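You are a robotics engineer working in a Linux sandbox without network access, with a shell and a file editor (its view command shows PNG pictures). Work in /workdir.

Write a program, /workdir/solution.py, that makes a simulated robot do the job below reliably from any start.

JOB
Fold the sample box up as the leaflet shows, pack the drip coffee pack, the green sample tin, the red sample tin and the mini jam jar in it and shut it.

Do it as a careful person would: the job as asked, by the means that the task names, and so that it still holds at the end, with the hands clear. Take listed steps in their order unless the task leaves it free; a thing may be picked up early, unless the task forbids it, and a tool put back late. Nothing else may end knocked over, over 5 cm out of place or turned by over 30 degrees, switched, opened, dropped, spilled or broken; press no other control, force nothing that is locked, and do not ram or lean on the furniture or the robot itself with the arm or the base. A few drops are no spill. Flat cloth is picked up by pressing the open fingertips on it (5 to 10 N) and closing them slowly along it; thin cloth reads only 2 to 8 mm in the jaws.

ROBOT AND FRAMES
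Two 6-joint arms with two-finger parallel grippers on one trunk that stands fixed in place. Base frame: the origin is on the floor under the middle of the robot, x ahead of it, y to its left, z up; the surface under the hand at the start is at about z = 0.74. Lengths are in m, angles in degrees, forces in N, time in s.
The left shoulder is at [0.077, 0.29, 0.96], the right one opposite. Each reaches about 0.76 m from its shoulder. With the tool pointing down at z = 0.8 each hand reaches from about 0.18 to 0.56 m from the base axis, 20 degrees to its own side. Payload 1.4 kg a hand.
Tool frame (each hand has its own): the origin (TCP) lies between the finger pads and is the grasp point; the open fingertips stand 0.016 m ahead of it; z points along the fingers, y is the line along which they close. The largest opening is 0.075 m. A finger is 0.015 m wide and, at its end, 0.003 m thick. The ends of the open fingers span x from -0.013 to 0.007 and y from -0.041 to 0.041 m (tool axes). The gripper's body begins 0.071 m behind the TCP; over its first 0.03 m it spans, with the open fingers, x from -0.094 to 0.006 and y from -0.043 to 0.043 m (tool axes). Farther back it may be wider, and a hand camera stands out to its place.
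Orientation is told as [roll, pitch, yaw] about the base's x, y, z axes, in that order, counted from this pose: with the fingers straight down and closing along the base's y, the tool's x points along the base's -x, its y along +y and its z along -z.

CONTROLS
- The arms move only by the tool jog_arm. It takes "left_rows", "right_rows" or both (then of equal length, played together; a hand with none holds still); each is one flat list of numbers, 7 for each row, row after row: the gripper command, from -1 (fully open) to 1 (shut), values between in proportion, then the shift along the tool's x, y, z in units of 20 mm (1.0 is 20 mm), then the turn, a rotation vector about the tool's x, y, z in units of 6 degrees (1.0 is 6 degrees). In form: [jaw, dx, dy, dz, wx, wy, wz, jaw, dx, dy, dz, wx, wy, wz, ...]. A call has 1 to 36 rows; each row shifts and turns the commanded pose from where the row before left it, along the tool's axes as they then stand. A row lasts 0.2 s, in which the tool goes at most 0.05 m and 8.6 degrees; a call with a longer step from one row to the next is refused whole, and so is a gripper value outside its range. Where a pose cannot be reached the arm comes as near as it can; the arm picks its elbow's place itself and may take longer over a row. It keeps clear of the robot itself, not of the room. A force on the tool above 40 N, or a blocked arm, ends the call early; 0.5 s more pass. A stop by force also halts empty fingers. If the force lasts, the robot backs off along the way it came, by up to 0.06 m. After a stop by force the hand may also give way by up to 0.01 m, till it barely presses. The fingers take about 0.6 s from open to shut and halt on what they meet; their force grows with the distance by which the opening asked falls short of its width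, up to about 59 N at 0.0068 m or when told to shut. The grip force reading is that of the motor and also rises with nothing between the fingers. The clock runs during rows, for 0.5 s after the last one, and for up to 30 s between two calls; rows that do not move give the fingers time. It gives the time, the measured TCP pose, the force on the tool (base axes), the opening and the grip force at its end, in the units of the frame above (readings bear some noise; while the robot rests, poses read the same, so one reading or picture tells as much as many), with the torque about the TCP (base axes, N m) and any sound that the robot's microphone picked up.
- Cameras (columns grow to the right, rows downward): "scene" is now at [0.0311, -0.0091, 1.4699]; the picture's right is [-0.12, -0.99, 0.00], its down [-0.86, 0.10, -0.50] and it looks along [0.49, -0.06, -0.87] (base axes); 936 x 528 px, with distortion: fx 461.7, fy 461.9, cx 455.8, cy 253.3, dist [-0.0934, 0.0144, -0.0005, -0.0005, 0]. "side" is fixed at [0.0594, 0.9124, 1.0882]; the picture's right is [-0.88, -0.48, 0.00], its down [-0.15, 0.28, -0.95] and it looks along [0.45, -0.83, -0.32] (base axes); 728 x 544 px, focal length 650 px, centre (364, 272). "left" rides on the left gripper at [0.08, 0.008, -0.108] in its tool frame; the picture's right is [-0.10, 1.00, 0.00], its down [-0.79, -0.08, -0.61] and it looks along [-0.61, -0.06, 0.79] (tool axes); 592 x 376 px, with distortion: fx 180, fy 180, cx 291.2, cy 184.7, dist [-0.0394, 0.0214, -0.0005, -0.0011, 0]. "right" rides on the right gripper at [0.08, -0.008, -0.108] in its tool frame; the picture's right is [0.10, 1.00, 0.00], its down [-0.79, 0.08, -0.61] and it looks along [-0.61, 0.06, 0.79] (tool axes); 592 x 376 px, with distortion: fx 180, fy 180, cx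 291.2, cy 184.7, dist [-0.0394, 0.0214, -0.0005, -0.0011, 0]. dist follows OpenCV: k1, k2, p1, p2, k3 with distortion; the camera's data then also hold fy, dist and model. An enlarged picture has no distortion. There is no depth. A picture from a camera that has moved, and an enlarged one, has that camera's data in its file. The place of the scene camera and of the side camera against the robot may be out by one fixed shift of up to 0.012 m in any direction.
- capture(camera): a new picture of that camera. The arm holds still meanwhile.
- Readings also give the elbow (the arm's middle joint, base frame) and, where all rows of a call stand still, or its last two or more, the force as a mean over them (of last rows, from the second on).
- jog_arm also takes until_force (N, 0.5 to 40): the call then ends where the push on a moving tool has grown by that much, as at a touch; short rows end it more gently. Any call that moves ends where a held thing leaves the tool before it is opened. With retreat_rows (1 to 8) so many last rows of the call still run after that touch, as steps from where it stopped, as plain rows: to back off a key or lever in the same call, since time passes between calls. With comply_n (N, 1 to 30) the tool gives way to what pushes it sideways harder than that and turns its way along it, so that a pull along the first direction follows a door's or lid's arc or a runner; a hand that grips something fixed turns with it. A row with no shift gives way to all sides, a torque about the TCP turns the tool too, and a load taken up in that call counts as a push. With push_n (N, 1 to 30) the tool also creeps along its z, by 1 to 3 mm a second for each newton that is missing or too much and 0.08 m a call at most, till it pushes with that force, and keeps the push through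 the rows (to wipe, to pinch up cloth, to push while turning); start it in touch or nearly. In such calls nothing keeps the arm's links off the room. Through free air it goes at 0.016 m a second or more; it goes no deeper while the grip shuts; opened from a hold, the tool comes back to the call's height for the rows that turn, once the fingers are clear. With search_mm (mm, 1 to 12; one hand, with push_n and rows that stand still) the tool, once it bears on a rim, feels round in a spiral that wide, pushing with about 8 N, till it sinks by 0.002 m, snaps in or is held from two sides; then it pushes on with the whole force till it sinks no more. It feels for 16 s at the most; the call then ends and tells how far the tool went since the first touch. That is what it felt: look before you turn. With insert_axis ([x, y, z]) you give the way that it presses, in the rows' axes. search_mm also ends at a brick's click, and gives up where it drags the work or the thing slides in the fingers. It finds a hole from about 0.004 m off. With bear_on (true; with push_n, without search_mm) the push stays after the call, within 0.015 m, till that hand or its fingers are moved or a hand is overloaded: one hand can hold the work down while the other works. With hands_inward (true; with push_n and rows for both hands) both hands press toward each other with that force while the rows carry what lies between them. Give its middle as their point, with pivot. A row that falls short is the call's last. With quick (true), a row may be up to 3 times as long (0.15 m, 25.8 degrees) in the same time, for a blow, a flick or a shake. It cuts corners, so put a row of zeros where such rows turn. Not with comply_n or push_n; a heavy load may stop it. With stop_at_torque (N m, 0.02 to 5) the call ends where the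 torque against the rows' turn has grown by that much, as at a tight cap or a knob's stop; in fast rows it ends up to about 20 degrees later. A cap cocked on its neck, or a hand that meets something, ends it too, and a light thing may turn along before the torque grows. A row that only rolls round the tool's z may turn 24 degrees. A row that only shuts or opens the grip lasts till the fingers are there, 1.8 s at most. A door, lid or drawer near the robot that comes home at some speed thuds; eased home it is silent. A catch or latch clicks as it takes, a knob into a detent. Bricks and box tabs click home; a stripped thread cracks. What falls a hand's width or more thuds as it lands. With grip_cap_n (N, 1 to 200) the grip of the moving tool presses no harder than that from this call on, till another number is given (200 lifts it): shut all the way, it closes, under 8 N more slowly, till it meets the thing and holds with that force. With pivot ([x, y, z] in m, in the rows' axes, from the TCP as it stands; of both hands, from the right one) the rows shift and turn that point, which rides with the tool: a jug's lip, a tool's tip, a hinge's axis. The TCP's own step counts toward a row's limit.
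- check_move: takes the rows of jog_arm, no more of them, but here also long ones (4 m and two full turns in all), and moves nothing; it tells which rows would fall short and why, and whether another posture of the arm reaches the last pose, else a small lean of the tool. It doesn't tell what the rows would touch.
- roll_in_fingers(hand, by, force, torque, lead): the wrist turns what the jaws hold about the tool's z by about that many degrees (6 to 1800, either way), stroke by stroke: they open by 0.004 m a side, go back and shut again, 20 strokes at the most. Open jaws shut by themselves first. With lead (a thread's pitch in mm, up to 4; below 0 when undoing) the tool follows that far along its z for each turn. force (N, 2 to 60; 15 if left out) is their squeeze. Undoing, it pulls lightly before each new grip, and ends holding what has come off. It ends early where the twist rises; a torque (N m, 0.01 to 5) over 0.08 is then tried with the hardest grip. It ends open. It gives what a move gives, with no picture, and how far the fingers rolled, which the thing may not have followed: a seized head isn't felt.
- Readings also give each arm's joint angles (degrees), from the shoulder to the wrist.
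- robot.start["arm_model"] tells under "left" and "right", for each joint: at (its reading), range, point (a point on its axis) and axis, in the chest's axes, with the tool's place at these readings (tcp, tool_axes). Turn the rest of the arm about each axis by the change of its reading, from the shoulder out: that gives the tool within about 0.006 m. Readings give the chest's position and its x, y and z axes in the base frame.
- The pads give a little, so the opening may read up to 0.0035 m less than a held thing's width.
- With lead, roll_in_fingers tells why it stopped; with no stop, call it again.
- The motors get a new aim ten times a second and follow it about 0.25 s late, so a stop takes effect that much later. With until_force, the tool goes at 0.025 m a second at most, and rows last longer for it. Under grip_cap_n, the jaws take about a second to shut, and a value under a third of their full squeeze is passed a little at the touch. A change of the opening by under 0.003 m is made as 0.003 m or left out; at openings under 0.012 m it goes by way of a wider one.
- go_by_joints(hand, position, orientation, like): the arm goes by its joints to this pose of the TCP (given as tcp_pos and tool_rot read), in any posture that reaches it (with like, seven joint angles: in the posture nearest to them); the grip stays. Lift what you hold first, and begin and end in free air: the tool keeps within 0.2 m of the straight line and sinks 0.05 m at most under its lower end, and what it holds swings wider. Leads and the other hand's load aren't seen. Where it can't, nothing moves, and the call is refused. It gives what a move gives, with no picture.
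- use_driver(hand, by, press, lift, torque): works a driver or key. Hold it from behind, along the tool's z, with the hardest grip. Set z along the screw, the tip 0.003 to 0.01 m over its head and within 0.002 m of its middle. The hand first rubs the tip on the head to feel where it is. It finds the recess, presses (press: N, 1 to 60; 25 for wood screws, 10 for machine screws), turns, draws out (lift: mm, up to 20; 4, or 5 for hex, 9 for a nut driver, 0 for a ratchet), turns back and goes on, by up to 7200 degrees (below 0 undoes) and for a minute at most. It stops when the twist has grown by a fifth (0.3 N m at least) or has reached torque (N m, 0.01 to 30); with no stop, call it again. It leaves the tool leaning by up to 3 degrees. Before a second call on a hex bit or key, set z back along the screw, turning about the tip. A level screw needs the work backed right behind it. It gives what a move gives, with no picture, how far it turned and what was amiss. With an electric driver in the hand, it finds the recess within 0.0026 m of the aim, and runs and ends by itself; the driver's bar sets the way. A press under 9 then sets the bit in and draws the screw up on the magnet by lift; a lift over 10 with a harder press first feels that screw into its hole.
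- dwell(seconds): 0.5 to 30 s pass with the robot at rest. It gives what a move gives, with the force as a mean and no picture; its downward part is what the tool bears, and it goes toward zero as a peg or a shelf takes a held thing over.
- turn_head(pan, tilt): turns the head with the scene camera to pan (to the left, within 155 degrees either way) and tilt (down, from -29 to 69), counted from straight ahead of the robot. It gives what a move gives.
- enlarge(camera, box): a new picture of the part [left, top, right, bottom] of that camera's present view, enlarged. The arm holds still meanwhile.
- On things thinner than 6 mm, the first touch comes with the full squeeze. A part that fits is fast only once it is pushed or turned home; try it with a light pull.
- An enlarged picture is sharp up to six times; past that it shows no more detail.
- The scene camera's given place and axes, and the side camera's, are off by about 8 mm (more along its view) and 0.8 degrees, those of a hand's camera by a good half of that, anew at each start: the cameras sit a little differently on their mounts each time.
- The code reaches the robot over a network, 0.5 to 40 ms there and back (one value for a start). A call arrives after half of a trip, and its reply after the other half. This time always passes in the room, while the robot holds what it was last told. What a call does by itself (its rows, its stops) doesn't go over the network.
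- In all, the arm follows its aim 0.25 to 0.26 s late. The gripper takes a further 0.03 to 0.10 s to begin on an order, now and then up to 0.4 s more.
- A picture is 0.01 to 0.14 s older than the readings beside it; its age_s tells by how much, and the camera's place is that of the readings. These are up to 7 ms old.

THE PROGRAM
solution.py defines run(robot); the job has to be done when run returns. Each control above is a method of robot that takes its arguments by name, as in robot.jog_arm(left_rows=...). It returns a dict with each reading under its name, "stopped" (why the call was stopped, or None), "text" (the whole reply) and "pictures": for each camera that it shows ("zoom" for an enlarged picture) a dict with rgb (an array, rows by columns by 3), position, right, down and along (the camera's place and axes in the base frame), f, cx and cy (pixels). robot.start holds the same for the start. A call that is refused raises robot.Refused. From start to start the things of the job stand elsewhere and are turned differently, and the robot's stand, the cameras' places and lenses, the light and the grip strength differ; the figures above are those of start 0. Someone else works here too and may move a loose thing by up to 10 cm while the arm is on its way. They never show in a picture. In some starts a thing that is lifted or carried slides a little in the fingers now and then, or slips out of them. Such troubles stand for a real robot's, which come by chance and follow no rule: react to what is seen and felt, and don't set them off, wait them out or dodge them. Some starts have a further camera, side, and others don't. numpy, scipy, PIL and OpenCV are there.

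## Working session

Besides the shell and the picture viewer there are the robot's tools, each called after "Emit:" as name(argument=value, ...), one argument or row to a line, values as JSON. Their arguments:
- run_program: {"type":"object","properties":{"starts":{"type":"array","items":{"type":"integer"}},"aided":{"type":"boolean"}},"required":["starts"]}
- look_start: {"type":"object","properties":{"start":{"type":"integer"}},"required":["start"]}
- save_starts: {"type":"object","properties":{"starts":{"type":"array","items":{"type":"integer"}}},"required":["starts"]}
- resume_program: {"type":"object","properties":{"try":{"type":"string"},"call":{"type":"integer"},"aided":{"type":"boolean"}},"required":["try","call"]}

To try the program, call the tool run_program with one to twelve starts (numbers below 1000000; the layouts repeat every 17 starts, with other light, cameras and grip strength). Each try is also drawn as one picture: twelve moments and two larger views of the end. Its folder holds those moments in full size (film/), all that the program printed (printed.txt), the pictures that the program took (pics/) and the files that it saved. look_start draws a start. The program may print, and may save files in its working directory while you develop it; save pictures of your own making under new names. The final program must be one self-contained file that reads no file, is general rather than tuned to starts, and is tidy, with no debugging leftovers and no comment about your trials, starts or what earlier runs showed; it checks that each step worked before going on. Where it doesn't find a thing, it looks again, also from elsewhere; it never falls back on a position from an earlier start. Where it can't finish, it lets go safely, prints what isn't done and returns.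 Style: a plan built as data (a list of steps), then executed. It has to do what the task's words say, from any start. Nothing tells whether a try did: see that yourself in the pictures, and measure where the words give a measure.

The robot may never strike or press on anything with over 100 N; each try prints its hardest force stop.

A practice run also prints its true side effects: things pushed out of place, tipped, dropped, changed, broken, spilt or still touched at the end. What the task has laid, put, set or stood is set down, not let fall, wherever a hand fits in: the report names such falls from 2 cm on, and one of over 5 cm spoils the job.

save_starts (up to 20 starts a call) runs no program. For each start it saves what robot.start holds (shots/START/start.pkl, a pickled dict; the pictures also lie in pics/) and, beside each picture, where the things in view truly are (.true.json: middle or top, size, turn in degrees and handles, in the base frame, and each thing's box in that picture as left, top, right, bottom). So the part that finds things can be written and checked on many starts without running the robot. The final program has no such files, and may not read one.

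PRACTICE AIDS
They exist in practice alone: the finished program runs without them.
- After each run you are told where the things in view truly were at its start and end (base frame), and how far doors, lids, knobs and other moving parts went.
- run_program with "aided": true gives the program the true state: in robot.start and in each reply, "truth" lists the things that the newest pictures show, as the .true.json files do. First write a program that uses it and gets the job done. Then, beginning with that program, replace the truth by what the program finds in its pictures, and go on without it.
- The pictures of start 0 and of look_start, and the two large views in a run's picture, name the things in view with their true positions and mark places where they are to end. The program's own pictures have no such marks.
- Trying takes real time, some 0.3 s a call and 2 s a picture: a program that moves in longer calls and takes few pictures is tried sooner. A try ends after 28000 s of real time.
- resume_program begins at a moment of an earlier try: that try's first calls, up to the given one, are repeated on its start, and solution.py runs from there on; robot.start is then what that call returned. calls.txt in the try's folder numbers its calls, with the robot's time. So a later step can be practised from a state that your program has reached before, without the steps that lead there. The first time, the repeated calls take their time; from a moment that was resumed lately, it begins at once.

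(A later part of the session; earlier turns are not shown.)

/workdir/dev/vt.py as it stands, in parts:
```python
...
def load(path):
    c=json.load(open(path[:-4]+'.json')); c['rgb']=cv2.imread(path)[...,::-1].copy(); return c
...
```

Emit:
run_program(
  starts=[140,141,142,143,144,145,146,147,148,149,150,151],
)

```text
start 140: the program ran to its end; ended at 1121 s after 838 calls; force stops 1, the hardest at 40 N; side effects: none; picture: runs/173_start140/film.png
truly, at the start (base frame, m): sample box middle [0.436, 0.275, 0.741], turned -3.0 degrees; drip coffee pack middle [0.329, -0.187, 0.754], turned -93.0 degrees; sample box inside top [0.436, 0.277, 0.743], turned -3.0 degrees; sample tin middle [0.542, -0.016, 0.754], turned 124.0 degrees; sample tin middle [0.418, -0.19, 0.754], turned 106.0 degrees; mini jam jar middle [0.386, -0.043, 0.757], turned 43.0 degrees; sample box left front ear middle [0.32, 0.176, 0.741], turned to -0.0 degrees (shut 90.0, open 0.0); sample box wall top middle [0.43, 0.143, 0.741], turned to -0.0 degrees (shut 90.0, open 0.0); sample box inner wall middle [0.428, 0.115, 0.741], turned to 0.0 degrees (shut 90.0, open 0.0); sample box front wall middle [0.431, 0.171, 0.741], turned to -0.0 degrees (shut 90.0, open 0.0); sample box left side middle [0.325, 0.281, 0.741], turned to 0.0 degrees (shut 90.0, open 0.0); sample box right front ear middle [0.542, 0.165, 0.741], turned to -0.0 degrees (shut 90.0, open 0.0); sample box left back ear middle [0.33, 0.385, 0.741], turned to 0.0 degrees (shut 90.0, open 0.0); sample box back wall middle [0.441, 0.38, 0.741], turned to -0.0 degrees (shut 90.0, open 0.0); sample box right side middle [0.548, 0.27, 0.741], turned to 0.0 degrees (shut 90.0, open 0.0); sample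 box right back ear middle [0.553, 0.374, 0.741], turned to 0.0 degrees (shut 90.0, open 0.0)
truly, at the end (base frame, m): sample box middle [0.393, 0.055, 0.741], turned -18.0 degrees; drip coffee pack middle [0.371, 0.096, 0.757], turned 162.0 degrees; sample box inside top [0.394, 0.057, 0.743], turned -18.0 degrees; sample tin middle [0.35, 0.042, 0.758], turned 166.0 degrees; sample tin middle [0.416, 0.022, 0.758], turned 150.0 degrees; mini jam jar middle [0.44, 0.079, 0.76], turned 86.0 degrees; sample box left back ear middle [0.36, 0.145, 0.767], turned to 90.2 degrees (shut 90.0, open 0.0); sample box back wall middle [0.417, 0.132, 0.767], turned to 87.7 degrees (shut 90.0, open 0.0); sample box left lid wing middle [0.316, 0.084, 0.77], turned to 88.6 degrees (shut 90.0, open 0.0); sample box left side middle [0.31, 0.082, 0.767], turned to 89.6 degrees (shut 90.0, open 0.0)
truly, parts that move: sample box left front ear turns from 90 (shut) to 0 (open) degrees: -0 at the start, -1.6 to 132.7 on the way, 89.6 at the end; sample box wall top turns from 90 (shut) to 0 (open) degrees: -0 at the start, -0.2 to 98.3 on the way, 81.6 at the end; sample box inner wall turns from 90 (shut) to 0 (open) degrees: 0 at the start, -1.3 to 111.3 on the way, 98.7 at the end; sample box front wall turns from 90 (shut) to 0 (open) degrees: -0 at the start, -0 to 93.4 on the way, 89.6 at the end; sample box left side turns from 90 (shut) to 0 (open) degrees: 0 at the start, 0 to 135.1 on the way, 89.6 at the end; sample box right front ear turns from 90 (shut) to 0 (open) degrees: -0 at the start, -0.8 to 132.3 on the way, 89.6 at the end; sample box left back ear turns from 90 (shut) to 0 (open) degrees: 0 at the start, -1.6 to 159.1 on the way, 90.2 at the end; sample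 box back wall turns from 90 (shut) to 0 (open) degrees: -0 at the start, -1 to 90.6 on the way, 87.7 at the end
The box is folded, packed and shut.

start 141: the program ran to its end; ended at 1073 s after 812 calls; force stops 0; side effects: none; picture: runs/173_start141/film.png
truly, at the start (base frame, m): sample box middle [0.428, 0.017, 0.741], turned -19.0 degrees; drip coffee pack middle [0.536, -0.227, 0.754], turned -85.0 degrees; sample box inside top [0.428, 0.018, 0.743], turned -19.0 degrees; sample tin middle [0.306, -0.239, 0.754], turned 66.0 degrees; sample tin middle [0.651, -0.175, 0.754], turned -82.0 degrees; mini jam jar middle [0.404, -0.294, 0.757], turned -66.0 degrees; sample box left side middle [0.323, 0.053, 0.741], turned to 0.0 degrees (shut 90.0, open 0.0); sample box left front ear middle [0.288, -0.046, 0.741], turned to -0.0 degrees (shut 90.0, open 0.0); sample box left back ear middle [0.357, 0.151, 0.741], turned to 0.0 degrees (shut 90.0, open 0.0); sample box front wall middle [0.393, -0.082, 0.741], turned to -0.0 degrees (shut 90.0, open 0.0); sample box wall top middle [0.384, -0.109, 0.741], turned to -0.0 degrees (shut 90.0, open 0.0); sample box inner wall middle [0.375, -0.135, 0.741], turned to -0.0 degrees (shut 90.0, open 0.0); sample box back wall middle [0.462, 0.115, 0.741], turned to -0.0 degrees (shut 90.0, open 0.0); sample box right front ear middle [0.498, -0.119, 0.741], turned to -0.0 degrees (shut 90.0, open 0.0); sample box left lid wing middle [0.401, 0.245, 0.741], turned to 0.0 degrees (shut 90.0, open 0.0); sample box right side middle [0.533, -0.02, 0.741], turned to 0.0 degrees (shut 90.0, open 0.0)
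truly, at the end (base frame, m): sample box middle [0.37, 0.061, 0.741], turned -14.0 degrees; drip coffee pack middle [0.348, 0.1, 0.757], turned 166.0 degrees; sample box inside top [0.37, 0.063, 0.743], turned -14.0 degrees; sample tin middle [0.329, 0.047, 0.758], turned 112.0 degrees; sample tin middle [0.398, 0.028, 0.758], turned -52.0 degrees; mini jam jar middle [0.419, 0.09, 0.76], turned -35.0 degrees; sample box left back ear middle [0.331, 0.147, 0.767], turned to 92.2 degrees (shut 90.0, open 0.0); sample box back wall middle [0.389, 0.138, 0.767], turned to 89.1 degrees (shut 90.0, open 0.0); sample box left lid wing middle [0.291, 0.084, 0.769], turned to 87.9 degrees (shut 90.0, open 0.0); sample box left side middle [0.286, 0.082, 0.767], turned to 89.7 degrees (shut 90.0, open 0.0)
truly, parts that move: sample box left side turns from 90 (shut) to 0 (open) degrees: 0 at the start, 0 to 135.7 on the way, 89.7 at the end; sample box left front ear turns from 90 (shut) to 0 (open) degrees: -0 at the start, -2.6 to 128.8 on the way, 89.6 at the end; sample box left back ear turns from 90 (shut) to 0 (open) degrees: 0 at the start, -2.6 to 162.4 on the way, 92.2 at the end; sample box front wall turns from 90 (shut) to 0 (open) degrees: -0 at the start, -0 to 91.7 on the way, 89.5 at the end; sample box wall top turns from 90 (shut) to 0 (open) degrees: -0 at the start, -0.1 to 97.6 on the way, 79.5 at the end; sample box inner wall turns from 90 (shut) to 0 (open) degrees: -0 at the start, -0.5 to 110 on the way, 99.6 at the end; sample box back wall turns from 90 (shut) to 0 (open) degrees: -0 at the start, -1.1 to 90.6 on the way, 89.1 at the end; sample box right front ear turns from 90 (shut) to 0 (open) degrees: -0 at the start, -0 to 133.7 on the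 way, 89.6 at the end
The box is folded, packed and shut.

start 142: the program ran to its end; ended at 1145 s after 849 calls; force stops 0; side effects: none; picture: runs/173_start142/film.png
truly, at the start (base frame, m): sample box middle [0.422, 0.237, 0.741], turned 14.0 degrees; drip coffee pack middle [0.328, -0.214, 0.754], turned -99.0 degrees; sample box inside top [0.422, 0.238, 0.743], turned 14.0 degrees; sample tin middle [0.421, -0.146, 0.754], turned 11.0 degrees; sample tin middle [0.265, -0.031, 0.754], turned 13.0 degrees; mini jam jar middle [0.555, 0.018, 0.757], turned 12.0 degrees; sample box left side middle [0.314, 0.21, 0.741], turned to 0.0 degrees (shut 90.0, open 0.0); sample box left front ear middle [0.339, 0.108, 0.741], turned to -0.0 degrees (shut 90.0, open 0.0); sample box front wall middle [0.447, 0.135, 0.741], turned to -0.0 degrees (shut 90.0, open 0.0); sample box left back ear middle [0.29, 0.311, 0.741], turned to 0.0 degrees (shut 90.0, open 0.0); sample box wall top middle [0.453, 0.108, 0.741], turned to -0.0 degrees (shut 90.0, open 0.0); sample box back wall middle [0.398, 0.338, 0.741], turned to -0.0 degrees (shut 90.0, open 0.0); sample box inner wall middle [0.46, 0.081, 0.741], turned to -0.0 degrees (shut 90.0, open 0.0); sample box right side middle [0.531, 0.263, 0.741], turned to 0.0 degrees (shut 90.0, open 0.0); sample box right front ear middle [0.555, 0.161, 0.741], turned to -0.0 degrees (shut 90.0, open 0.0); sample box left lid wing middle [0.275, 0.414, 0.741], turned to 0.0 degrees (shut 90.0, open 0.0)
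truly, at the end (base frame, m): sample box middle [0.381, 0.066, 0.741], turned -16.0 degrees; drip coffee pack middle [0.36, 0.108, 0.757], turned 164.0 degrees; sample box inside top [0.382, 0.068, 0.743], turned -16.0 degrees; sample tin middle [0.338, 0.05, 0.758], turned 41.0 degrees; sample tin middle [0.407, 0.032, 0.758], turned 12.0 degrees; mini jam jar middle [0.428, 0.087, 0.76], turned 41.0 degrees; sample box left back ear middle [0.345, 0.154, 0.767], turned to 90.4 degrees (shut 90.0, open 0.0); sample box back wall middle [0.403, 0.143, 0.767], turned to 87.9 degrees (shut 90.0, open 0.0); sample box left lid wing middle [0.304, 0.092, 0.77], turned to 90.0 degrees (shut 90.0, open 0.0); sample box left side middle [0.298, 0.089, 0.767], turned to 89.6 degrees (shut 90.0, open 0.0)
truly, parts that move: sample box left side turns from 90 (shut) to 0 (open) degrees: 0 at the start, 0 to 136.4 on the way, 89.6 at the end; sample box left front ear turns from 90 (shut) to 0 (open) degrees: -0 at the start, -3.9 to 131.4 on the way, 89.6 at the end; sample box front wall turns from 90 (shut) to 0 (open) degrees: -0 at the start, -0.7 to 92.1 on the way, 89.5 at the end; sample box left back ear turns from 90 (shut) to 0 (open) degrees: 0 at the start, -3.8 to 159.8 on the way, 90.4 at the end; sample box wall top turns from 90 (shut) to 0 (open) degrees: -0 at the start, -0.1 to 97.4 on the way, 80.2 at the end; sample box back wall turns from 90 (shut) to 0 (open) degrees: -0 at the start, -0.8 to 90.7 on the way, 87.9 at the end; sample box inner wall turns from 90 (shut) to 0 (open) degrees: -0 at the start, -1.5 to 110.9 on the way, 98.8 at the end; sample box right side turns from 90 (shut) to 0 (open) degrees: 0 at the start, 0 to 130.3 on the way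, 89.7 at the end
The box is folded, packed and shut.

start 143: the program ran to its end; ended at 1319 s after 925 calls; force stops 1, the hardest at 40 N; side effects: none; picture: runs/173_start143/film.png
truly, at the start (base frame, m): sample box middle [0.464, 0.292, 0.741], turned -2.0 degrees; drip coffee pack middle [0.442, -0.17, 0.754], turned 165.0 degrees; sample box inside top [0.465, 0.294, 0.743], turned -2.0 degrees; sample tin middle [0.531, -0.031, 0.754], turned 179.0 degrees; sample tin middle [0.407, -0.069, 0.754], turned 104.0 degrees; mini jam jar middle [0.531, 0.048, 0.757], turned -122.0 degrees; sample box left front ear middle [0.349, 0.192, 0.741], turned to -0.0 degrees (shut 90.0, open 0.0); sample box left side middle [0.353, 0.297, 0.741], turned to 0.0 degrees (shut 90.0, open 0.0); sample box front wall middle [0.46, 0.188, 0.741], turned to -0.0 degrees (shut 90.0, open 0.0); sample box wall top middle [0.459, 0.159, 0.741], turned to -0.0 degrees (shut 90.0, open 0.0); sample box inner wall middle [0.458, 0.132, 0.741], turned to 0.0 degrees (shut 90.0, open 0.0); sample box left back ear middle [0.357, 0.4, 0.741], turned to 0.0 degrees (shut 90.0, open 0.0); sample box back wall middle [0.469, 0.396, 0.741], turned to -0.0 degrees (shut 90.0, open 0.0); sample box right front ear middle [0.571, 0.182, 0.741], turned to -0.0 degrees (shut 90.0, open 0.0); sample box right side middle [0.576, 0.287, 0.741], turned to 0.0 degrees (shut 90.0, open 0.0); sample box left lid wing middle [0.372, 0.503, 0.741], turned to 0.0 degrees (shut 90.0, open 0.0)
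truly, at the end (base frame, m): sample box middle [0.401, 0.062, 0.741], turned -13.0 degrees; drip coffee pack middle [0.374, 0.101, 0.757], turned 166.0 degrees; sample box inside top [0.401, 0.063, 0.743], turned -13.0 degrees; sample tin middle [0.36, 0.045, 0.758], turned -179.0 degrees; sample tin middle [0.426, 0.03, 0.758], turned 152.0 degrees; mini jam jar middle [0.443, 0.08, 0.76], turned -90.0 degrees; sample box left back ear middle [0.361, 0.148, 0.767], turned to 92.3 degrees (shut 90.0, open 0.0); sample box back wall middle [0.419, 0.14, 0.767], turned to 87.8 degrees (shut 90.0, open 0.0); sample box left lid wing middle [0.322, 0.084, 0.771], turned to 90.7 degrees (shut 90.0, open 0.0); sample box left side middle [0.317, 0.082, 0.767], turned to 89.6 degrees (shut 90.0, open 0.0); sample box right back ear middle [0.475, 0.121, 0.767], turned to 92.3 degrees (shut 90.0, open 0.0)
truly, parts that move: sample box left front ear turns from 90 (shut) to 0 (open) degrees: -0 at the start, -2 to 130.4 on the way, 89.6 at the end; sample box left side turns from 90 (shut) to 0 (open) degrees: 0 at the start, 0 to 135.4 on the way, 89.6 at the end; sample box front wall turns from 90 (shut) to 0 (open) degrees: -0 at the start, -0.7 to 92.3 on the way, 89.5 at the end; sample box wall top turns from 90 (shut) to 0 (open) degrees: -0 at the start, -0.1 to 98.3 on the way, 80.9 at the end; sample box inner wall turns from 90 (shut) to 0 (open) degrees: 0 at the start, -1.5 to 109.7 on the way, 98.2 at the end; sample box left back ear turns from 90 (shut) to 0 (open) degrees: 0 at the start, -2 to 162.6 on the way, 92.3 at the end; sample box back wall turns from 90 (shut) to 0 (open) degrees: -0 at the start, -2.2 to 90.7 on the way, 87.8 at the end; sample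 box right front ear turns from 90 (shut) to 0 (open) degrees: -0 at the start, -0 to 126.9 on the way, 89.6 at the end
The box is folded, packed and shut.

start 144: the program ran to its end; ended at 1185 s after 850 calls; force stops 3, the hardest at 40 N; side effects: none; picture: runs/173_start144/film.png
truly, at the start (base frame, m): sample box middle [0.483, 0.067, 0.741], turned 38.0 degrees; drip coffee pack middle [0.274, -0.02, 0.754], turned 20.0 degrees; sample box inside top [0.482, 0.069, 0.743], turned 38.0 degrees; sample tin middle [0.453, -0.224, 0.754], turned -139.0 degrees; sample tin middle [0.378, -0.144, 0.754], turned -90.0 degrees; mini jam jar middle [0.606, -0.135, 0.757], turned -70.0 degrees; sample box left back ear middle [0.331, 0.08, 0.741], turned to 0.0 degrees (shut 90.0, open 0.0); sample box left lid wing middle [0.276, 0.168, 0.741], turned to 0.0 degrees (shut 90.0, open 0.0); sample box back wall middle [0.419, 0.15, 0.741], turned to -0.0 degrees (shut 90.0, open 0.0); sample box lid middle [0.358, 0.228, 0.741], turned to 0.0 degrees (shut 90.0, open 0.0); sample box left side middle [0.395, -0.001, 0.741], turned to 0.0 degrees (shut 90.0, open 0.0); sample box lid flap middle [0.299, 0.302, 0.741], turned to 0.0 degrees (shut 90.0, open 0.0); sample box right lid wing middle [0.435, 0.292, 0.741], turned to 0.0 degrees (shut 90.0, open 0.0); sample box right back ear middle [0.507, 0.218, 0.741], turned to 0.0 degrees (shut 90.0, open 0.0); sample box left front ear middle [0.46, -0.084, 0.741], turned to -0.0 degrees (shut 90.0, open 0.0); sample box right side middle [0.571, 0.136, 0.741], turned to 0.0 degrees (shut 90.0, open 0.0)
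truly, at the end (base frame, m): sample box middle [0.394, 0.042, 0.741], turned -17.0 degrees; drip coffee pack middle [0.371, 0.083, 0.757], turned -18.0 degrees; sample box inside top [0.395, 0.044, 0.743], turned -17.0 degrees; sample tin middle [0.353, 0.029, 0.758], turned -96.0 degrees; sample tin middle [0.418, 0.008, 0.758], turned -92.0 degrees; mini jam jar middle [0.437, 0.058, 0.76], turned -42.0 degrees; sample box left back ear middle [0.361, 0.132, 0.767], turned to 91.1 degrees (shut 90.0, open 0.0); sample box back wall middle [0.418, 0.119, 0.767], turned to 87.7 degrees (shut 90.0, open 0.0); sample box left lid wing middle [0.317, 0.071, 0.771], turned to 89.1 degrees (shut 90.0, open 0.0); sample box left side middle [0.311, 0.068, 0.767], turned to 89.5 degrees (shut 90.0, open 0.0)
truly, parts that move: sample box left back ear turns from 90 (shut) to 0 (open) degrees: 0 at the start, -2.3 to 161.2 on the way, 91.1 at the end; sample box left lid wing turns from 90 (shut) to 0 (open) degrees: 0 at the start, 0 to 150.1 on the way, 89.1 at the end; sample box back wall turns from 90 (shut) to 0 (open) degrees: -0 at the start, -1.8 to 90.7 on the way, 87.7 at the end; sample box lid turns from 90 (shut) to 0 (open) degrees: 0 at the start, -0.1 to 93 on the way, 93 at the end; sample box left side turns from 90 (shut) to 0 (open) degrees: 0 at the start, 0 to 135.5 on the way, 89.5 at the end; sample box lid flap turns from 90 (shut) to 0 (open) degrees: 0 at the start, 0 to 112.7 on the way, 85.9 at the end; sample box right lid wing turns from 90 (shut) to 0 (open) degrees: 0 at the start, 0 to 152.8 on the way, 91.1 at the end; sample box right back ear turns from 90 (shut) to 0 (open) degrees: 0 at the start, 0 to 163.9 on the way, 91.3 at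 the end
The box is folded, packed and shut.

start 145: the program ran to its end; ended at 1056 s after 804 calls; force stops 1, the hardest at 40 N; side effects: none; picture: runs/173_start145/film.png
truly, at the start (base frame, m): sample box middle [0.491, 0.194, 0.741], turned 43.0 degrees; drip coffee pack middle [0.311, -0.097, 0.754], turned 128.0 degrees; sample box inside top [0.49, 0.195, 0.743], turned 43.0 degrees; sample tin middle [0.364, 0.023, 0.754], turned -44.0 degrees; sample tin middle [0.572, -0.14, 0.754], turned 83.0 degrees; mini jam jar middle [0.447, -0.096, 0.757], turned 97.0 degrees; sample box left back ear middle [0.339, 0.193, 0.741], turned to 0.0 degrees (shut 90.0, open 0.0); sample box left side middle [0.41, 0.118, 0.741], turned to -0.0 degrees (shut 90.0, open 0.0); sample box back wall middle [0.42, 0.27, 0.741], turned to -0.0 degrees (shut 90.0, open 0.0); sample box left lid wing middle [0.276, 0.275, 0.741], turned to 0.0 degrees (shut 90.0, open 0.0); sample box lid middle [0.352, 0.342, 0.741], turned to 0.0 degrees (shut 90.0, open 0.0); sample box left front ear middle [0.482, 0.041, 0.741], turned to -0.0 degrees (shut 90.0, open 0.0); sample box right back ear middle [0.501, 0.346, 0.741], turned to 0.0 degrees (shut 90.0, open 0.0); sample box front wall middle [0.562, 0.118, 0.741], turned to -0.0 degrees (shut 90.0, open 0.0); sample box lid flap middle [0.287, 0.411, 0.741], turned to 0.0 degrees (shut 90.0, open 0.0); sample box right lid wing middle [0.424, 0.414, 0.741], turned to 0.0 degrees (shut 90.0, open 0.0)
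truly, at the end (base frame, m): sample box middle [0.392, 0.058, 0.741], turned -16.0 degrees; drip coffee pack middle [0.37, 0.098, 0.757], turned 164.0 degrees; sample box inside top [0.392, 0.06, 0.743], turned -16.0 degrees; sample tin middle [0.351, 0.041, 0.758], turned -28.0 degrees; sample tin middle [0.416, 0.024, 0.758], turned 82.0 degrees; mini jam jar middle [0.44, 0.081, 0.76], turned 125.0 degrees; sample box left back ear middle [0.356, 0.146, 0.767], turned to 92.6 degrees (shut 90.0, open 0.0); sample box back wall middle [0.413, 0.134, 0.767], turned to 90.1 degrees (shut 90.0, open 0.0); sample box left lid wing middle [0.313, 0.083, 0.769], turned to 87.9 degrees (shut 90.0, open 0.0); sample box left side middle [0.308, 0.082, 0.767], turned to 89.6 degrees (shut 90.0, open 0.0)
truly, parts that move: sample box left back ear turns from 90 (shut) to 0 (open) degrees: 0 at the start, -2.8 to 163.1 on the way, 92.6 at the end; sample box left side turns from 90 (shut) to 0 (open) degrees: -0 at the start, -0 to 135.8 on the way, 89.6 at the end; sample box back wall turns from 90 (shut) to 0 (open) degrees: -0 at the start, -1.5 to 90.7 on the way, 90.1 at the end; sample box left lid wing turns from 90 (shut) to 0 (open) degrees: 0 at the start, 0 to 144.7 on the way, 87.9 at the end; sample box lid turns from 90 (shut) to 0 (open) degrees: 0 at the start, -0.2 to 92.5 on the way, 92.5 at the end; sample box left front ear turns from 90 (shut) to 0 (open) degrees: -0 at the start, -2.8 to 132.9 on the way, 89.6 at the end; sample box right back ear turns from 90 (shut) to 0 (open) degrees: 0 at the start, 0 to 162.7 on the way, 93.5 at the end; sample box front wall turns from 90 (shut) to 0 (open) degrees: -0 at the start, -0.9 to 92.6 on the way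, 89.5 at the end
The box is folded, packed and shut.

start 146: the program ran to its end; ended at 1010 s after 773 calls; force stops 1, the hardest at 40 N; side effects: none; picture: runs/173_start146/film.png
truly, at the start (base frame, m): sample box middle [0.375, 0.133, 0.741], turned -17.0 degrees; drip coffee pack middle [0.326, -0.266, 0.754], turned -36.0 degrees; sample box inside top [0.375, 0.135, 0.743], turned -17.0 degrees; sample tin middle [0.546, -0.169, 0.754], turned 74.0 degrees; sample tin middle [0.47, -0.285, 0.754], turned 63.0 degrees; mini jam jar middle [0.33, -0.143, 0.757], turned 97.0 degrees; sample box left front ear middle [0.238, 0.065, 0.741], turned to -0.0 degrees (shut 90.0, open 0.0); sample box front wall middle [0.345, 0.033, 0.741], turned to -0.0 degrees (shut 90.0, open 0.0); sample box wall top middle [0.337, 0.006, 0.741], turned to -0.0 degrees (shut 90.0, open 0.0); sample box inner wall middle [0.329, -0.02, 0.741], turned to 0.0 degrees (shut 90.0, open 0.0); sample box left side middle [0.268, 0.165, 0.741], turned to 0.0 degrees (shut 90.0, open 0.0); sample box right front ear middle [0.451, 0.001, 0.741], turned to -0.0 degrees (shut 90.0, open 0.0); sample box right side middle [0.482, 0.101, 0.741], turned to 0.0 degrees (shut 90.0, open 0.0); sample box left back ear middle [0.298, 0.265, 0.741], turned to 0.0 degrees (shut 90.0, open 0.0); sample box back wall middle [0.404, 0.233, 0.741], turned to -0.0 degrees (shut 90.0, open 0.0); sample box right back ear middle [0.511, 0.201, 0.741], turned to 0.0 degrees (shut 90.0, open 0.0)
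truly, at the end (base frame, m): sample box middle [0.374, 0.056, 0.741], turned -16.0 degrees; drip coffee pack middle [0.354, 0.097, 0.757], turned -17.0 degrees; sample box inside top [0.375, 0.057, 0.743], turned -16.0 degrees; sample tin middle [0.333, 0.041, 0.758], turned 103.0 degrees; sample tin middle [0.4, 0.022, 0.758], turned 92.0 degrees; mini jam jar middle [0.424, 0.085, 0.76], turned 126.0 degrees; sample box left back ear middle [0.339, 0.144, 0.767], turned to 91.3 degrees (shut 90.0, open 0.0); sample box back wall middle [0.397, 0.133, 0.767], turned to 87.7 degrees (shut 90.0, open 0.0); sample box left lid wing middle [0.296, 0.082, 0.772], turned to 87.9 degrees (shut 90.0, open 0.0); sample box left side middle [0.291, 0.08, 0.767], turned to 89.5 degrees (shut 90.0, open 0.0)
truly, parts that move: sample box left front ear turns from 90 (shut) to 0 (open) degrees: -0 at the start, -3 to 129.5 on the way, 89.6 at the end; sample box front wall turns from 90 (shut) to 0 (open) degrees: -0 at the start, -0.1 to 91.9 on the way, 89.5 at the end; sample box wall top turns from 90 (shut) to 0 (open) degrees: -0 at the start, -0.1 to 97.4 on the way, 79.4 at the end; sample box inner wall turns from 90 (shut) to 0 (open) degrees: 0 at the start, -0.2 to 109.7 on the way, 99.7 at the end; sample box left side turns from 90 (shut) to 0 (open) degrees: 0 at the start, 0 to 136 on the way, 89.5 at the end; sample box right front ear turns from 90 (shut) to 0 (open) degrees: -0 at the start, -0.1 to 128.8 on the way, 89.6 at the end; sample box right side turns from 90 (shut) to 0 (open) degrees: 0 at the start, 0 to 134.2 on the way, 89.7 at the end; sample box left back ear turns from 90 (shut) to 0 (open) degrees: 0 at the start, -3 to 159.1 on the way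, 91.3 at the end
The box is folded, packed and shut.

start 147: the program ran to its end; ended at 1164 s after 849 calls; force stops 1, the hardest at 40 N; side effects: none; picture: runs/173_start147/film.png
truly, at the start (base frame, m): sample box middle [0.374, 0.197, 0.741], turned -3.0 degrees; drip coffee pack middle [0.463, -0.042, 0.754], turned 95.0 degrees; sample box inside top [0.374, 0.198, 0.743], turned -3.0 degrees; sample tin middle [0.578, -0.033, 0.754], turned 36.0 degrees; sample tin middle [0.507, -0.136, 0.754], turned 152.0 degrees; mini jam jar middle [0.286, -0.149, 0.757], turned 130.0 degrees; sample box front wall middle [0.368, 0.093, 0.741], turned to -0.0 degrees (shut 90.0, open 0.0); sample box left front ear middle [0.257, 0.098, 0.741], turned to -0.0 degrees (shut 90.0, open 0.0); sample box wall top middle [0.366, 0.064, 0.741], turned to -0.0 degrees (shut 90.0, open 0.0); sample box inner wall middle [0.365, 0.036, 0.741], turned to -0.0 degrees (shut 90.0, open 0.0); sample box left side middle [0.263, 0.203, 0.741], turned to 0.0 degrees (shut 90.0, open 0.0); sample box right front ear middle [0.479, 0.085, 0.741], turned to -0.0 degrees (shut 90.0, open 0.0); sample box right side middle [0.486, 0.19, 0.741], turned to 0.0 degrees (shut 90.0, open 0.0); sample box left back ear middle [0.269, 0.307, 0.741], turned to 0.0 degrees (shut 90.0, open 0.0); sample box back wall middle [0.38, 0.301, 0.741], turned to -0.0 degrees (shut 90.0, open 0.0); sample box right back ear middle [0.492, 0.294, 0.741], turned to 0.0 degrees (shut 90.0, open 0.0)
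truly, at the end (base frame, m): sample box middle [0.39, 0.06, 0.741], turned -14.0 degrees; drip coffee pack middle [0.367, 0.096, 0.757], turned -14.0 degrees; sample box inside top [0.39, 0.061, 0.743], turned -14.0 degrees; sample tin middle [0.351, 0.043, 0.758], turned 14.0 degrees; sample tin middle [0.416, 0.027, 0.758], turned -163.0 degrees; mini jam jar middle [0.439, 0.087, 0.76], turned 176.0 degrees; sample box left back ear middle [0.351, 0.147, 0.767], turned to 90.4 degrees (shut 90.0, open 0.0); sample box back wall middle [0.409, 0.137, 0.767], turned to 88.3 degrees (shut 90.0, open 0.0); sample box left lid wing middle [0.311, 0.083, 0.77], turned to 88.3 degrees (shut 90.0, open 0.0); sample box left side middle [0.306, 0.08, 0.767], turned to 89.5 degrees (shut 90.0, open 0.0)
truly, parts that move: sample box front wall turns from 90 (shut) to 0 (open) degrees: -0 at the start, -0 to 92.4 on the way, 89.5 at the end; sample box left front ear turns from 90 (shut) to 0 (open) degrees: -0 at the start, -3.4 to 132.3 on the way, 89.6 at the end; sample box wall top turns from 90 (shut) to 0 (open) degrees: -0 at the start, -0.1 to 97.3 on the way, 79.4 at the end; sample box inner wall turns from 90 (shut) to 0 (open) degrees: -0 at the start, -0.6 to 110.8 on the way, 99.7 at the end; sample box left side turns from 90 (shut) to 0 (open) degrees: 0 at the start, 0 to 136.2 on the way, 89.5 at the end; sample box right front ear turns from 90 (shut) to 0 (open) degrees: -0 at the start, -0.2 to 127.1 on the way, 89.6 at the end; sample box right side turns from 90 (shut) to 0 (open) degrees: 0 at the start, 0 to 134.2 on the way, 89.8 at the end; sample box left back ear turns from 90 (shut) to 0 (open) degrees: 0 at the start, -3.4 to 163 on the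 way, 90.4 at the end
The box is folded, packed and shut.

start 148: the program ran to its end; ended at 1054 s after 782 calls; force stops 1, the hardest at 40 N; side effects: none; picture: runs/173_start148/film.png
truly, at the start (base frame, m): sample box middle [0.353, 0.104, 0.741], turned 1.0 degrees; drip coffee pack middle [0.291, -0.306, 0.754], turned -16.0 degrees; sample box inside top [0.353, 0.105, 0.743], turned 1.0 degrees; sample tin middle [0.35, -0.15, 0.754], turned 6.0 degrees; sample tin middle [0.428, -0.322, 0.754], turned -27.0 degrees; mini jam jar middle [0.236, -0.138, 0.757], turned -81.0 degrees; sample box left front ear middle [0.244, -0.004, 0.741], turned to -0.0 degrees (shut 90.0, open 0.0); sample box front wall middle [0.356, -0.001, 0.741], turned to -0.0 degrees (shut 90.0, open 0.0); sample box wall top middle [0.356, -0.029, 0.741], turned to -0.0 degrees (shut 90.0, open 0.0); sample box left side middle [0.242, 0.101, 0.741], turned to 0.0 degrees (shut 90.0, open 0.0); sample box inner wall middle [0.357, -0.057, 0.741], turned to -0.0 degrees (shut 90.0, open 0.0); sample box right front ear middle [0.467, 0.001, 0.741], turned to -0.0 degrees (shut 90.0, open 0.0); sample box left back ear middle [0.24, 0.205, 0.741], turned to 0.0 degrees (shut 90.0, open 0.0); sample box right side middle [0.465, 0.106, 0.741], turned to 0.0 degrees (shut 90.0, open 0.0); sample box back wall middle [0.351, 0.208, 0.741], turned to -0.0 degrees (shut 90.0, open 0.0); sample box right back ear middle [0.463, 0.21, 0.741], turned to 0.0 degrees (shut 90.0, open 0.0)
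truly, at the end (base frame, m): sample box middle [0.386, 0.061, 0.741], turned -13.0 degrees; drip coffee pack middle [0.363, 0.099, 0.757], turned -14.0 degrees; sample box inside top [0.387, 0.062, 0.743], turned -13.0 degrees; sample tin middle [0.346, 0.046, 0.758], turned 54.0 degrees; sample tin middle [0.413, 0.027, 0.758], turned 6.0 degrees; mini jam jar middle [0.434, 0.091, 0.76], turned -33.0 degrees; sample box left back ear middle [0.346, 0.147, 0.767], turned to 90.7 degrees (shut 90.0, open 0.0); sample box back wall middle [0.404, 0.138, 0.767], turned to 88.9 degrees (shut 90.0, open 0.0); sample box left lid wing middle [0.306, 0.083, 0.77], turned to 87.9 degrees (shut 90.0, open 0.0); sample box left side middle [0.302, 0.08, 0.767], turned to 89.5 degrees (shut 90.0, open 0.0); sample box right back ear middle [0.46, 0.119, 0.767], turned to 93.8 degrees (shut 90.0, open 0.0)
truly, parts that move: sample box left front ear turns from 90 (shut) to 0 (open) degrees: -0 at the start, -1.1 to 128 on the way, 89.6 at the end; sample box front wall turns from 90 (shut) to 0 (open) degrees: -0 at the start, -0 to 92.8 on the way, 89.6 at the end; sample box wall top turns from 90 (shut) to 0 (open) degrees: -0 at the start, -0.1 to 97.1 on the way, 78.8 at the end; sample box left side turns from 90 (shut) to 0 (open) degrees: 0 at the start, 0 to 117.4 on the way, 89.5 at the end; sample box inner wall turns from 90 (shut) to 0 (open) degrees: -0 at the start, -0.6 to 110.6 on the way, 100.3 at the end; sample box right front ear turns from 90 (shut) to 0 (open) degrees: -0 at the start, -1.2 to 124.7 on the way, 89.6 at the end; sample box left back ear turns from 90 (shut) to 0 (open) degrees: 0 at the start, -1.1 to 160 on the way, 90.7 at the end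; sample box right side turns from 90 (shut) to 0 (open) degrees: 0 at the start, 0 to 134.8 on the way, 89.8 at the end
The box is folded, packed and shut.

start 149: the program ran to its end; ended at 1048 s after 775 calls; force stops 0; side effects: none; picture: runs/173_start149/film.png
truly, at the start (base frame, m): sample box middle [0.504, 0.278, 0.741], turned 21.0 degrees; drip coffee pack middle [0.328, -0.077, 0.754], turned -89.0 degrees; sample box inside top [0.504, 0.28, 0.743], turned 21.0 degrees; sample tin middle [0.463, -0.03, 0.754], turned 137.0 degrees; sample tin middle [0.31, 0.029, 0.754], turned 178.0 degrees; mini jam jar middle [0.536, 0.051, 0.757], turned 80.0 degrees; sample box left side middle [0.4, 0.238, 0.741], turned to 0.0 degrees (shut 90.0, open 0.0); sample box left back ear middle [0.363, 0.335, 0.741], turned to 0.0 degrees (shut 90.0, open 0.0); sample box left front ear middle [0.438, 0.14, 0.741], turned to -0.0 degrees (shut 90.0, open 0.0); sample box left lid wing middle [0.335, 0.434, 0.741], turned to 0.0 degrees (shut 90.0, open 0.0); sample box back wall middle [0.467, 0.376, 0.741], turned to -0.0 degrees (shut 90.0, open 0.0); sample box front wall middle [0.542, 0.181, 0.741], turned to -0.0 degrees (shut 90.0, open 0.0); sample box wall top middle [0.552, 0.155, 0.741], turned to -0.0 degrees (shut 90.0, open 0.0); sample box lid middle [0.431, 0.468, 0.741], turned to 0.0 degrees (shut 90.0, open 0.0); sample box inner wall middle [0.562, 0.128, 0.741], turned to -0.0 degrees (shut 90.0, open 0.0); sample box right side middle [0.608, 0.319, 0.741], turned to 0.0 degrees (shut 90.0, open 0.0)
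truly, at the end (base frame, m): sample box middle [0.393, 0.06, 0.741], turned -13.0 degrees; drip coffee pack middle [0.367, 0.1, 0.757], turned 166.0 degrees; sample box inside top [0.393, 0.062, 0.743], turned -13.0 degrees; sample tin middle [0.353, 0.042, 0.758], turned -174.0 degrees; sample tin middle [0.421, 0.029, 0.758], turned 176.0 degrees; mini jam jar middle [0.436, 0.084, 0.76], turned 128.0 degrees; sample box left back ear middle [0.352, 0.146, 0.767], turned to 92.2 degrees (shut 90.0, open 0.0); sample box back wall middle [0.411, 0.138, 0.767], turned to 87.8 degrees (shut 90.0, open 0.0); sample box left lid wing middle [0.314, 0.082, 0.772], turned to 88.6 degrees (shut 90.0, open 0.0); sample box left side middle [0.309, 0.079, 0.767], turned to 89.6 degrees (shut 90.0, open 0.0); sample box right back ear middle [0.467, 0.12, 0.767], turned to 92.3 degrees (shut 90.0, open 0.0)
truly, parts that move: sample box left side turns from 90 (shut) to 0 (open) degrees: 0 at the start, 0 to 136 on the way, 89.6 at the end; sample box left back ear turns from 90 (shut) to 0 (open) degrees: 0 at the start, -3 to 163 on the way, 92.2 at the end; sample box left front ear turns from 90 (shut) to 0 (open) degrees: -0 at the start, -3 to 127.2 on the way, 89.6 at the end; sample box left lid wing turns from 90 (shut) to 0 (open) degrees: 0 at the start, 0 to 150.9 on the way, 88.6 at the end; sample box back wall turns from 90 (shut) to 0 (open) degrees: -0 at the start, -1.3 to 90.6 on the way, 87.8 at the end; sample box front wall turns from 90 (shut) to 0 (open) degrees: -0 at the start, -0.2 to 92.4 on the way, 89.5 at the end; sample box wall top turns from 90 (shut) to 0 (open) degrees: -0 at the start, -0.1 to 97.3 on the way, 79.2 at the end; sample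 box lid turns from 90 (shut) to 0 (open) degrees: 0 at the start, 0 to 92.8 on the way, 92.8 at the end
The box is folded, packed and shut.

start 150: the program ran to its end; ended at 1222 s after 850 calls; force stops 1, the hardest at 40 N; side effects: none; picture: runs/173_start150/film.png
truly, at the start (base frame, m): sample box middle [0.337, 0.298, 0.741], turned 21.0 degrees; drip coffee pack middle [0.379, -0.083, 0.754], turned 174.0 degrees; sample box inside top [0.337, 0.3, 0.743], turned 21.0 degrees; sample tin middle [0.479, -0.147, 0.754], turned 91.0 degrees; sample tin middle [0.542, 0.089, 0.754], turned -5.0 degrees; mini jam jar middle [0.287, 0.006, 0.757], turned -12.0 degrees; sample box left side middle [0.233, 0.259, 0.741], turned to 0.0 degrees (shut 90.0, open 0.0); sample box front wall middle [0.374, 0.2, 0.741], turned to -0.0 degrees (shut 90.0, open 0.0); sample box left front ear middle [0.27, 0.161, 0.741], turned to -0.0 degrees (shut 90.0, open 0.0); sample box back wall middle [0.301, 0.396, 0.741], turned to -0.0 degrees (shut 90.0, open 0.0); sample box left back ear middle [0.196, 0.356, 0.741], turned to 0.0 degrees (shut 90.0, open 0.0); sample box wall top middle [0.384, 0.174, 0.741], turned to -0.0 degrees (shut 90.0, open 0.0); sample box inner wall middle [0.394, 0.148, 0.741], turned to -0.0 degrees (shut 90.0, open 0.0); sample box right side middle [0.442, 0.337, 0.741], turned to 0.0 degrees (shut 90.0, open 0.0); sample box right front ear middle [0.479, 0.239, 0.741], turned to -0.0 degrees (shut 90.0, open 0.0); sample box right back ear middle [0.405, 0.434, 0.741], turned to 0.0 degrees (shut 90.0, open 0.0)
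truly, at the end (base frame, m): sample box middle [0.37, 0.058, 0.741], turned -14.0 degrees; drip coffee pack middle [0.346, 0.095, 0.757], turned 165.0 degrees; sample box inside top [0.371, 0.06, 0.743], turned -14.0 degrees; sample tin middle [0.331, 0.045, 0.758], turned 91.0 degrees; sample tin middle [0.397, 0.025, 0.758], turned 11.0 degrees; mini jam jar middle [0.415, 0.079, 0.76], turned 33.0 degrees; sample box left back ear middle [0.332, 0.145, 0.767], turned to 93.6 degrees (shut 90.0, open 0.0); sample box back wall middle [0.39, 0.135, 0.767], turned to 90.2 degrees (shut 90.0, open 0.0); sample box left lid wing middle [0.291, 0.081, 0.769], turned to 87.9 degrees (shut 90.0, open 0.0); sample box left side middle [0.286, 0.08, 0.767], turned to 89.7 degrees (shut 90.0, open 0.0)
truly, parts that move: sample box left side turns from 90 (shut) to 0 (open) degrees: 0 at the start, 0 to 135.4 on the way, 89.7 at the end; sample box front wall turns from 90 (shut) to 0 (open) degrees: -0 at the start, -0.1 to 92.1 on the way, 89.6 at the end; sample box left front ear turns from 90 (shut) to 0 (open) degrees: -0 at the start, -2.1 to 129.5 on the way, 89.6 at the end; sample box back wall turns from 90 (shut) to 0 (open) degrees: -0 at the start, -1.6 to 90.6 on the way, 90.2 at the end; sample box left back ear turns from 90 (shut) to 0 (open) degrees: 0 at the start, -2.1 to 160.9 on the way, 93.6 at the end; sample box wall top turns from 90 (shut) to 0 (open) degrees: -0 at the start, -0 to 97.5 on the way, 80.8 at the end; sample box inner wall turns from 90 (shut) to 0 (open) degrees: -0 at the start, -1.4 to 111 on the way, 99.5 at the end; sample box right side turns from 90 (shut) to 0 (open) degrees: 0 at the start, 0 to 131.2 on the way, 89.4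 at the end
The box is folded, packed and shut.

start 151: the program ran to its end; ended at 1147 s after 841 calls; force stops 1, the hardest at 40 N; side effects: none; picture: runs/173_start151/film.png
truly, at the start (base frame, m): sample box middle [0.383, 0.217, 0.741], turned 26.0 degrees; drip coffee pack middle [0.446, -0.053, 0.754], turned 31.0 degrees; sample box inside top [0.383, 0.219, 0.743], turned 26.0 degrees; sample tin middle [0.546, 0.001, 0.754], turned 141.0 degrees; sample tin middle [0.648, -0.125, 0.754], turned 108.0 degrees; mini jam jar middle [0.359, -0.162, 0.757], turned -145.0 degrees; sample box left side middle [0.283, 0.168, 0.741], turned to 0.0 degrees (shut 90.0, open 0.0); sample box left front ear middle [0.329, 0.074, 0.741], turned to -0.0 degrees (shut 90.0, open 0.0); sample box front wall middle [0.429, 0.123, 0.741], turned to -0.0 degrees (shut 90.0, open 0.0); sample box wall top middle [0.441, 0.098, 0.741], turned to -0.0 degrees (shut 90.0, open 0.0); sample box left back ear middle [0.238, 0.262, 0.741], turned to 0.0 degrees (shut 90.0, open 0.0); sample box inner wall middle [0.453, 0.073, 0.741], turned to -0.0 degrees (shut 90.0, open 0.0); sample box back wall middle [0.338, 0.311, 0.741], turned to -0.0 degrees (shut 90.0, open 0.0); sample box right side middle [0.484, 0.266, 0.741], turned to -0.0 degrees (shut 90.0, open 0.0); sample box right front ear middle [0.53, 0.171, 0.741], turned to -0.0 degrees (shut 90.0, open 0.0); sample box left lid wing middle [0.202, 0.359, 0.741], turned to 0.0 degrees (shut 90.0, open 0.0)
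truly, at the end (base frame, m): sample box middle [0.386, 0.054, 0.741], turned -12.0 degrees; drip coffee pack middle [0.36, 0.091, 0.757], turned -13.0 degrees; sample box inside top [0.386, 0.056, 0.743], turned -12.0 degrees; sample tin middle [0.347, 0.037, 0.758], turned 129.0 degrees; sample tin middle [0.413, 0.024, 0.758], turned 125.0 degrees; mini jam jar middle [0.432, 0.083, 0.76], turned -96.0 degrees; sample box left back ear middle [0.344, 0.14, 0.767], turned to 92.2 degrees (shut 90.0, open 0.0); sample box back wall middle [0.403, 0.133, 0.767], turned to 87.9 degrees (shut 90.0, open 0.0); sample box left lid wing middle [0.306, 0.076, 0.77], turned to 88.8 degrees (shut 90.0, open 0.0); sample box left side middle [0.301, 0.073, 0.767], turned to 89.6 degrees (shut 90.0, open 0.0); sample box right back ear middle [0.459, 0.115, 0.767], turned to 92.3 degrees (shut 90.0, open 0.0)
truly, parts that move: sample box left side turns from 90 (shut) to 0 (open) degrees: 0 at the start, 0 to 137.2 on the way, 89.6 at the end; sample box left front ear turns from 90 (shut) to 0 (open) degrees: -0 at the start, -5.5 to 130.7 on the way, 89.6 at the end; sample box front wall turns from 90 (shut) to 0 (open) degrees: -0 at the start, -0.1 to 91.6 on the way, 89.5 at the end; sample box wall top turns from 90 (shut) to 0 (open) degrees: -0 at the start, -0.1 to 98.3 on the way, 80.1 at the end; sample box left back ear turns from 90 (shut) to 0 (open) degrees: 0 at the start, -5.5 to 163.3 on the way, 92.2 at the end; sample box inner wall turns from 90 (shut) to 0 (open) degrees: -0 at the start, -3 to 109.3 on the way, 98.9 at the end; sample box back wall turns from 90 (shut) to 0 (open) degrees: -0 at the start, -1.6 to 90.6 on the way, 87.9 at the end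; sample box right side turns from 90 (shut) to 0 (open) degrees: -0 at the start, -0 to 137 on the way, 89.7 at the end
The box is folded, packed and shut.
```

```bash
cd /workdir; cmp solution.py <(cat src/*.py) && echo "solution.py is the final build"; cp solution.py /workdir/dev/final_173.py; ls runs/173_start140 runs/173_start140/film; ls runs/173_start140/pics | tail -3; cat runs/173_start*/printed.txt | sort | uniq -c
python3 - <<'E'
import cv2,glob,json,numpy as np
ims=[]
for s in range(140,152):
    f=sorted(glob.glob(f'/workdir/runs/173_start{s}/pics/*scene.png'),key=lambda p:int(p.split('/')[-1].split('_')[0]))[-1]
    im=cv2.imread(f); c=json.load(open(f[:-3]+'json'))
    p=np.array([0.385,0.06,0.77])-np.array(c['position']); z=p@np.array(c['along'])
    u,v=int(c['cx']+c['f']*(p@np.array(c['right']))/z),int(c['cy']+c['f']*(p@np.array(c['down']))/z)
    t=cv2.resize(im[max(v-85,0):v+85,u-100:u+100],(400,340),interpolation=cv2.INTER_CUBIC); cv2.putText(t,str(s),(5,22),0,0.8,(0,255,255),2); ims.append(t)
cv2.imwrite('/tmp/v.png',np.vstack([np.hstack(ims[i:i+4]) for i in range(0,12,4)]))
E
```

```text
solution.py is the final build
runs/173_start140:
calls.txt
film
film.png
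pics
printed.txt
solution.py

runs/173_start140/film:
00_0s.png
01_129s.png
02_330s.png
03_455s.png
04_639s.png
05_727s.png
06_808s.png
07_916s.png
08_982s.png
09_1023s.png
10_1100s.png
11_1121s.png
868_right.png
873_scene.json
873_scene.png
     12 The box is folded, packed and shut.
```

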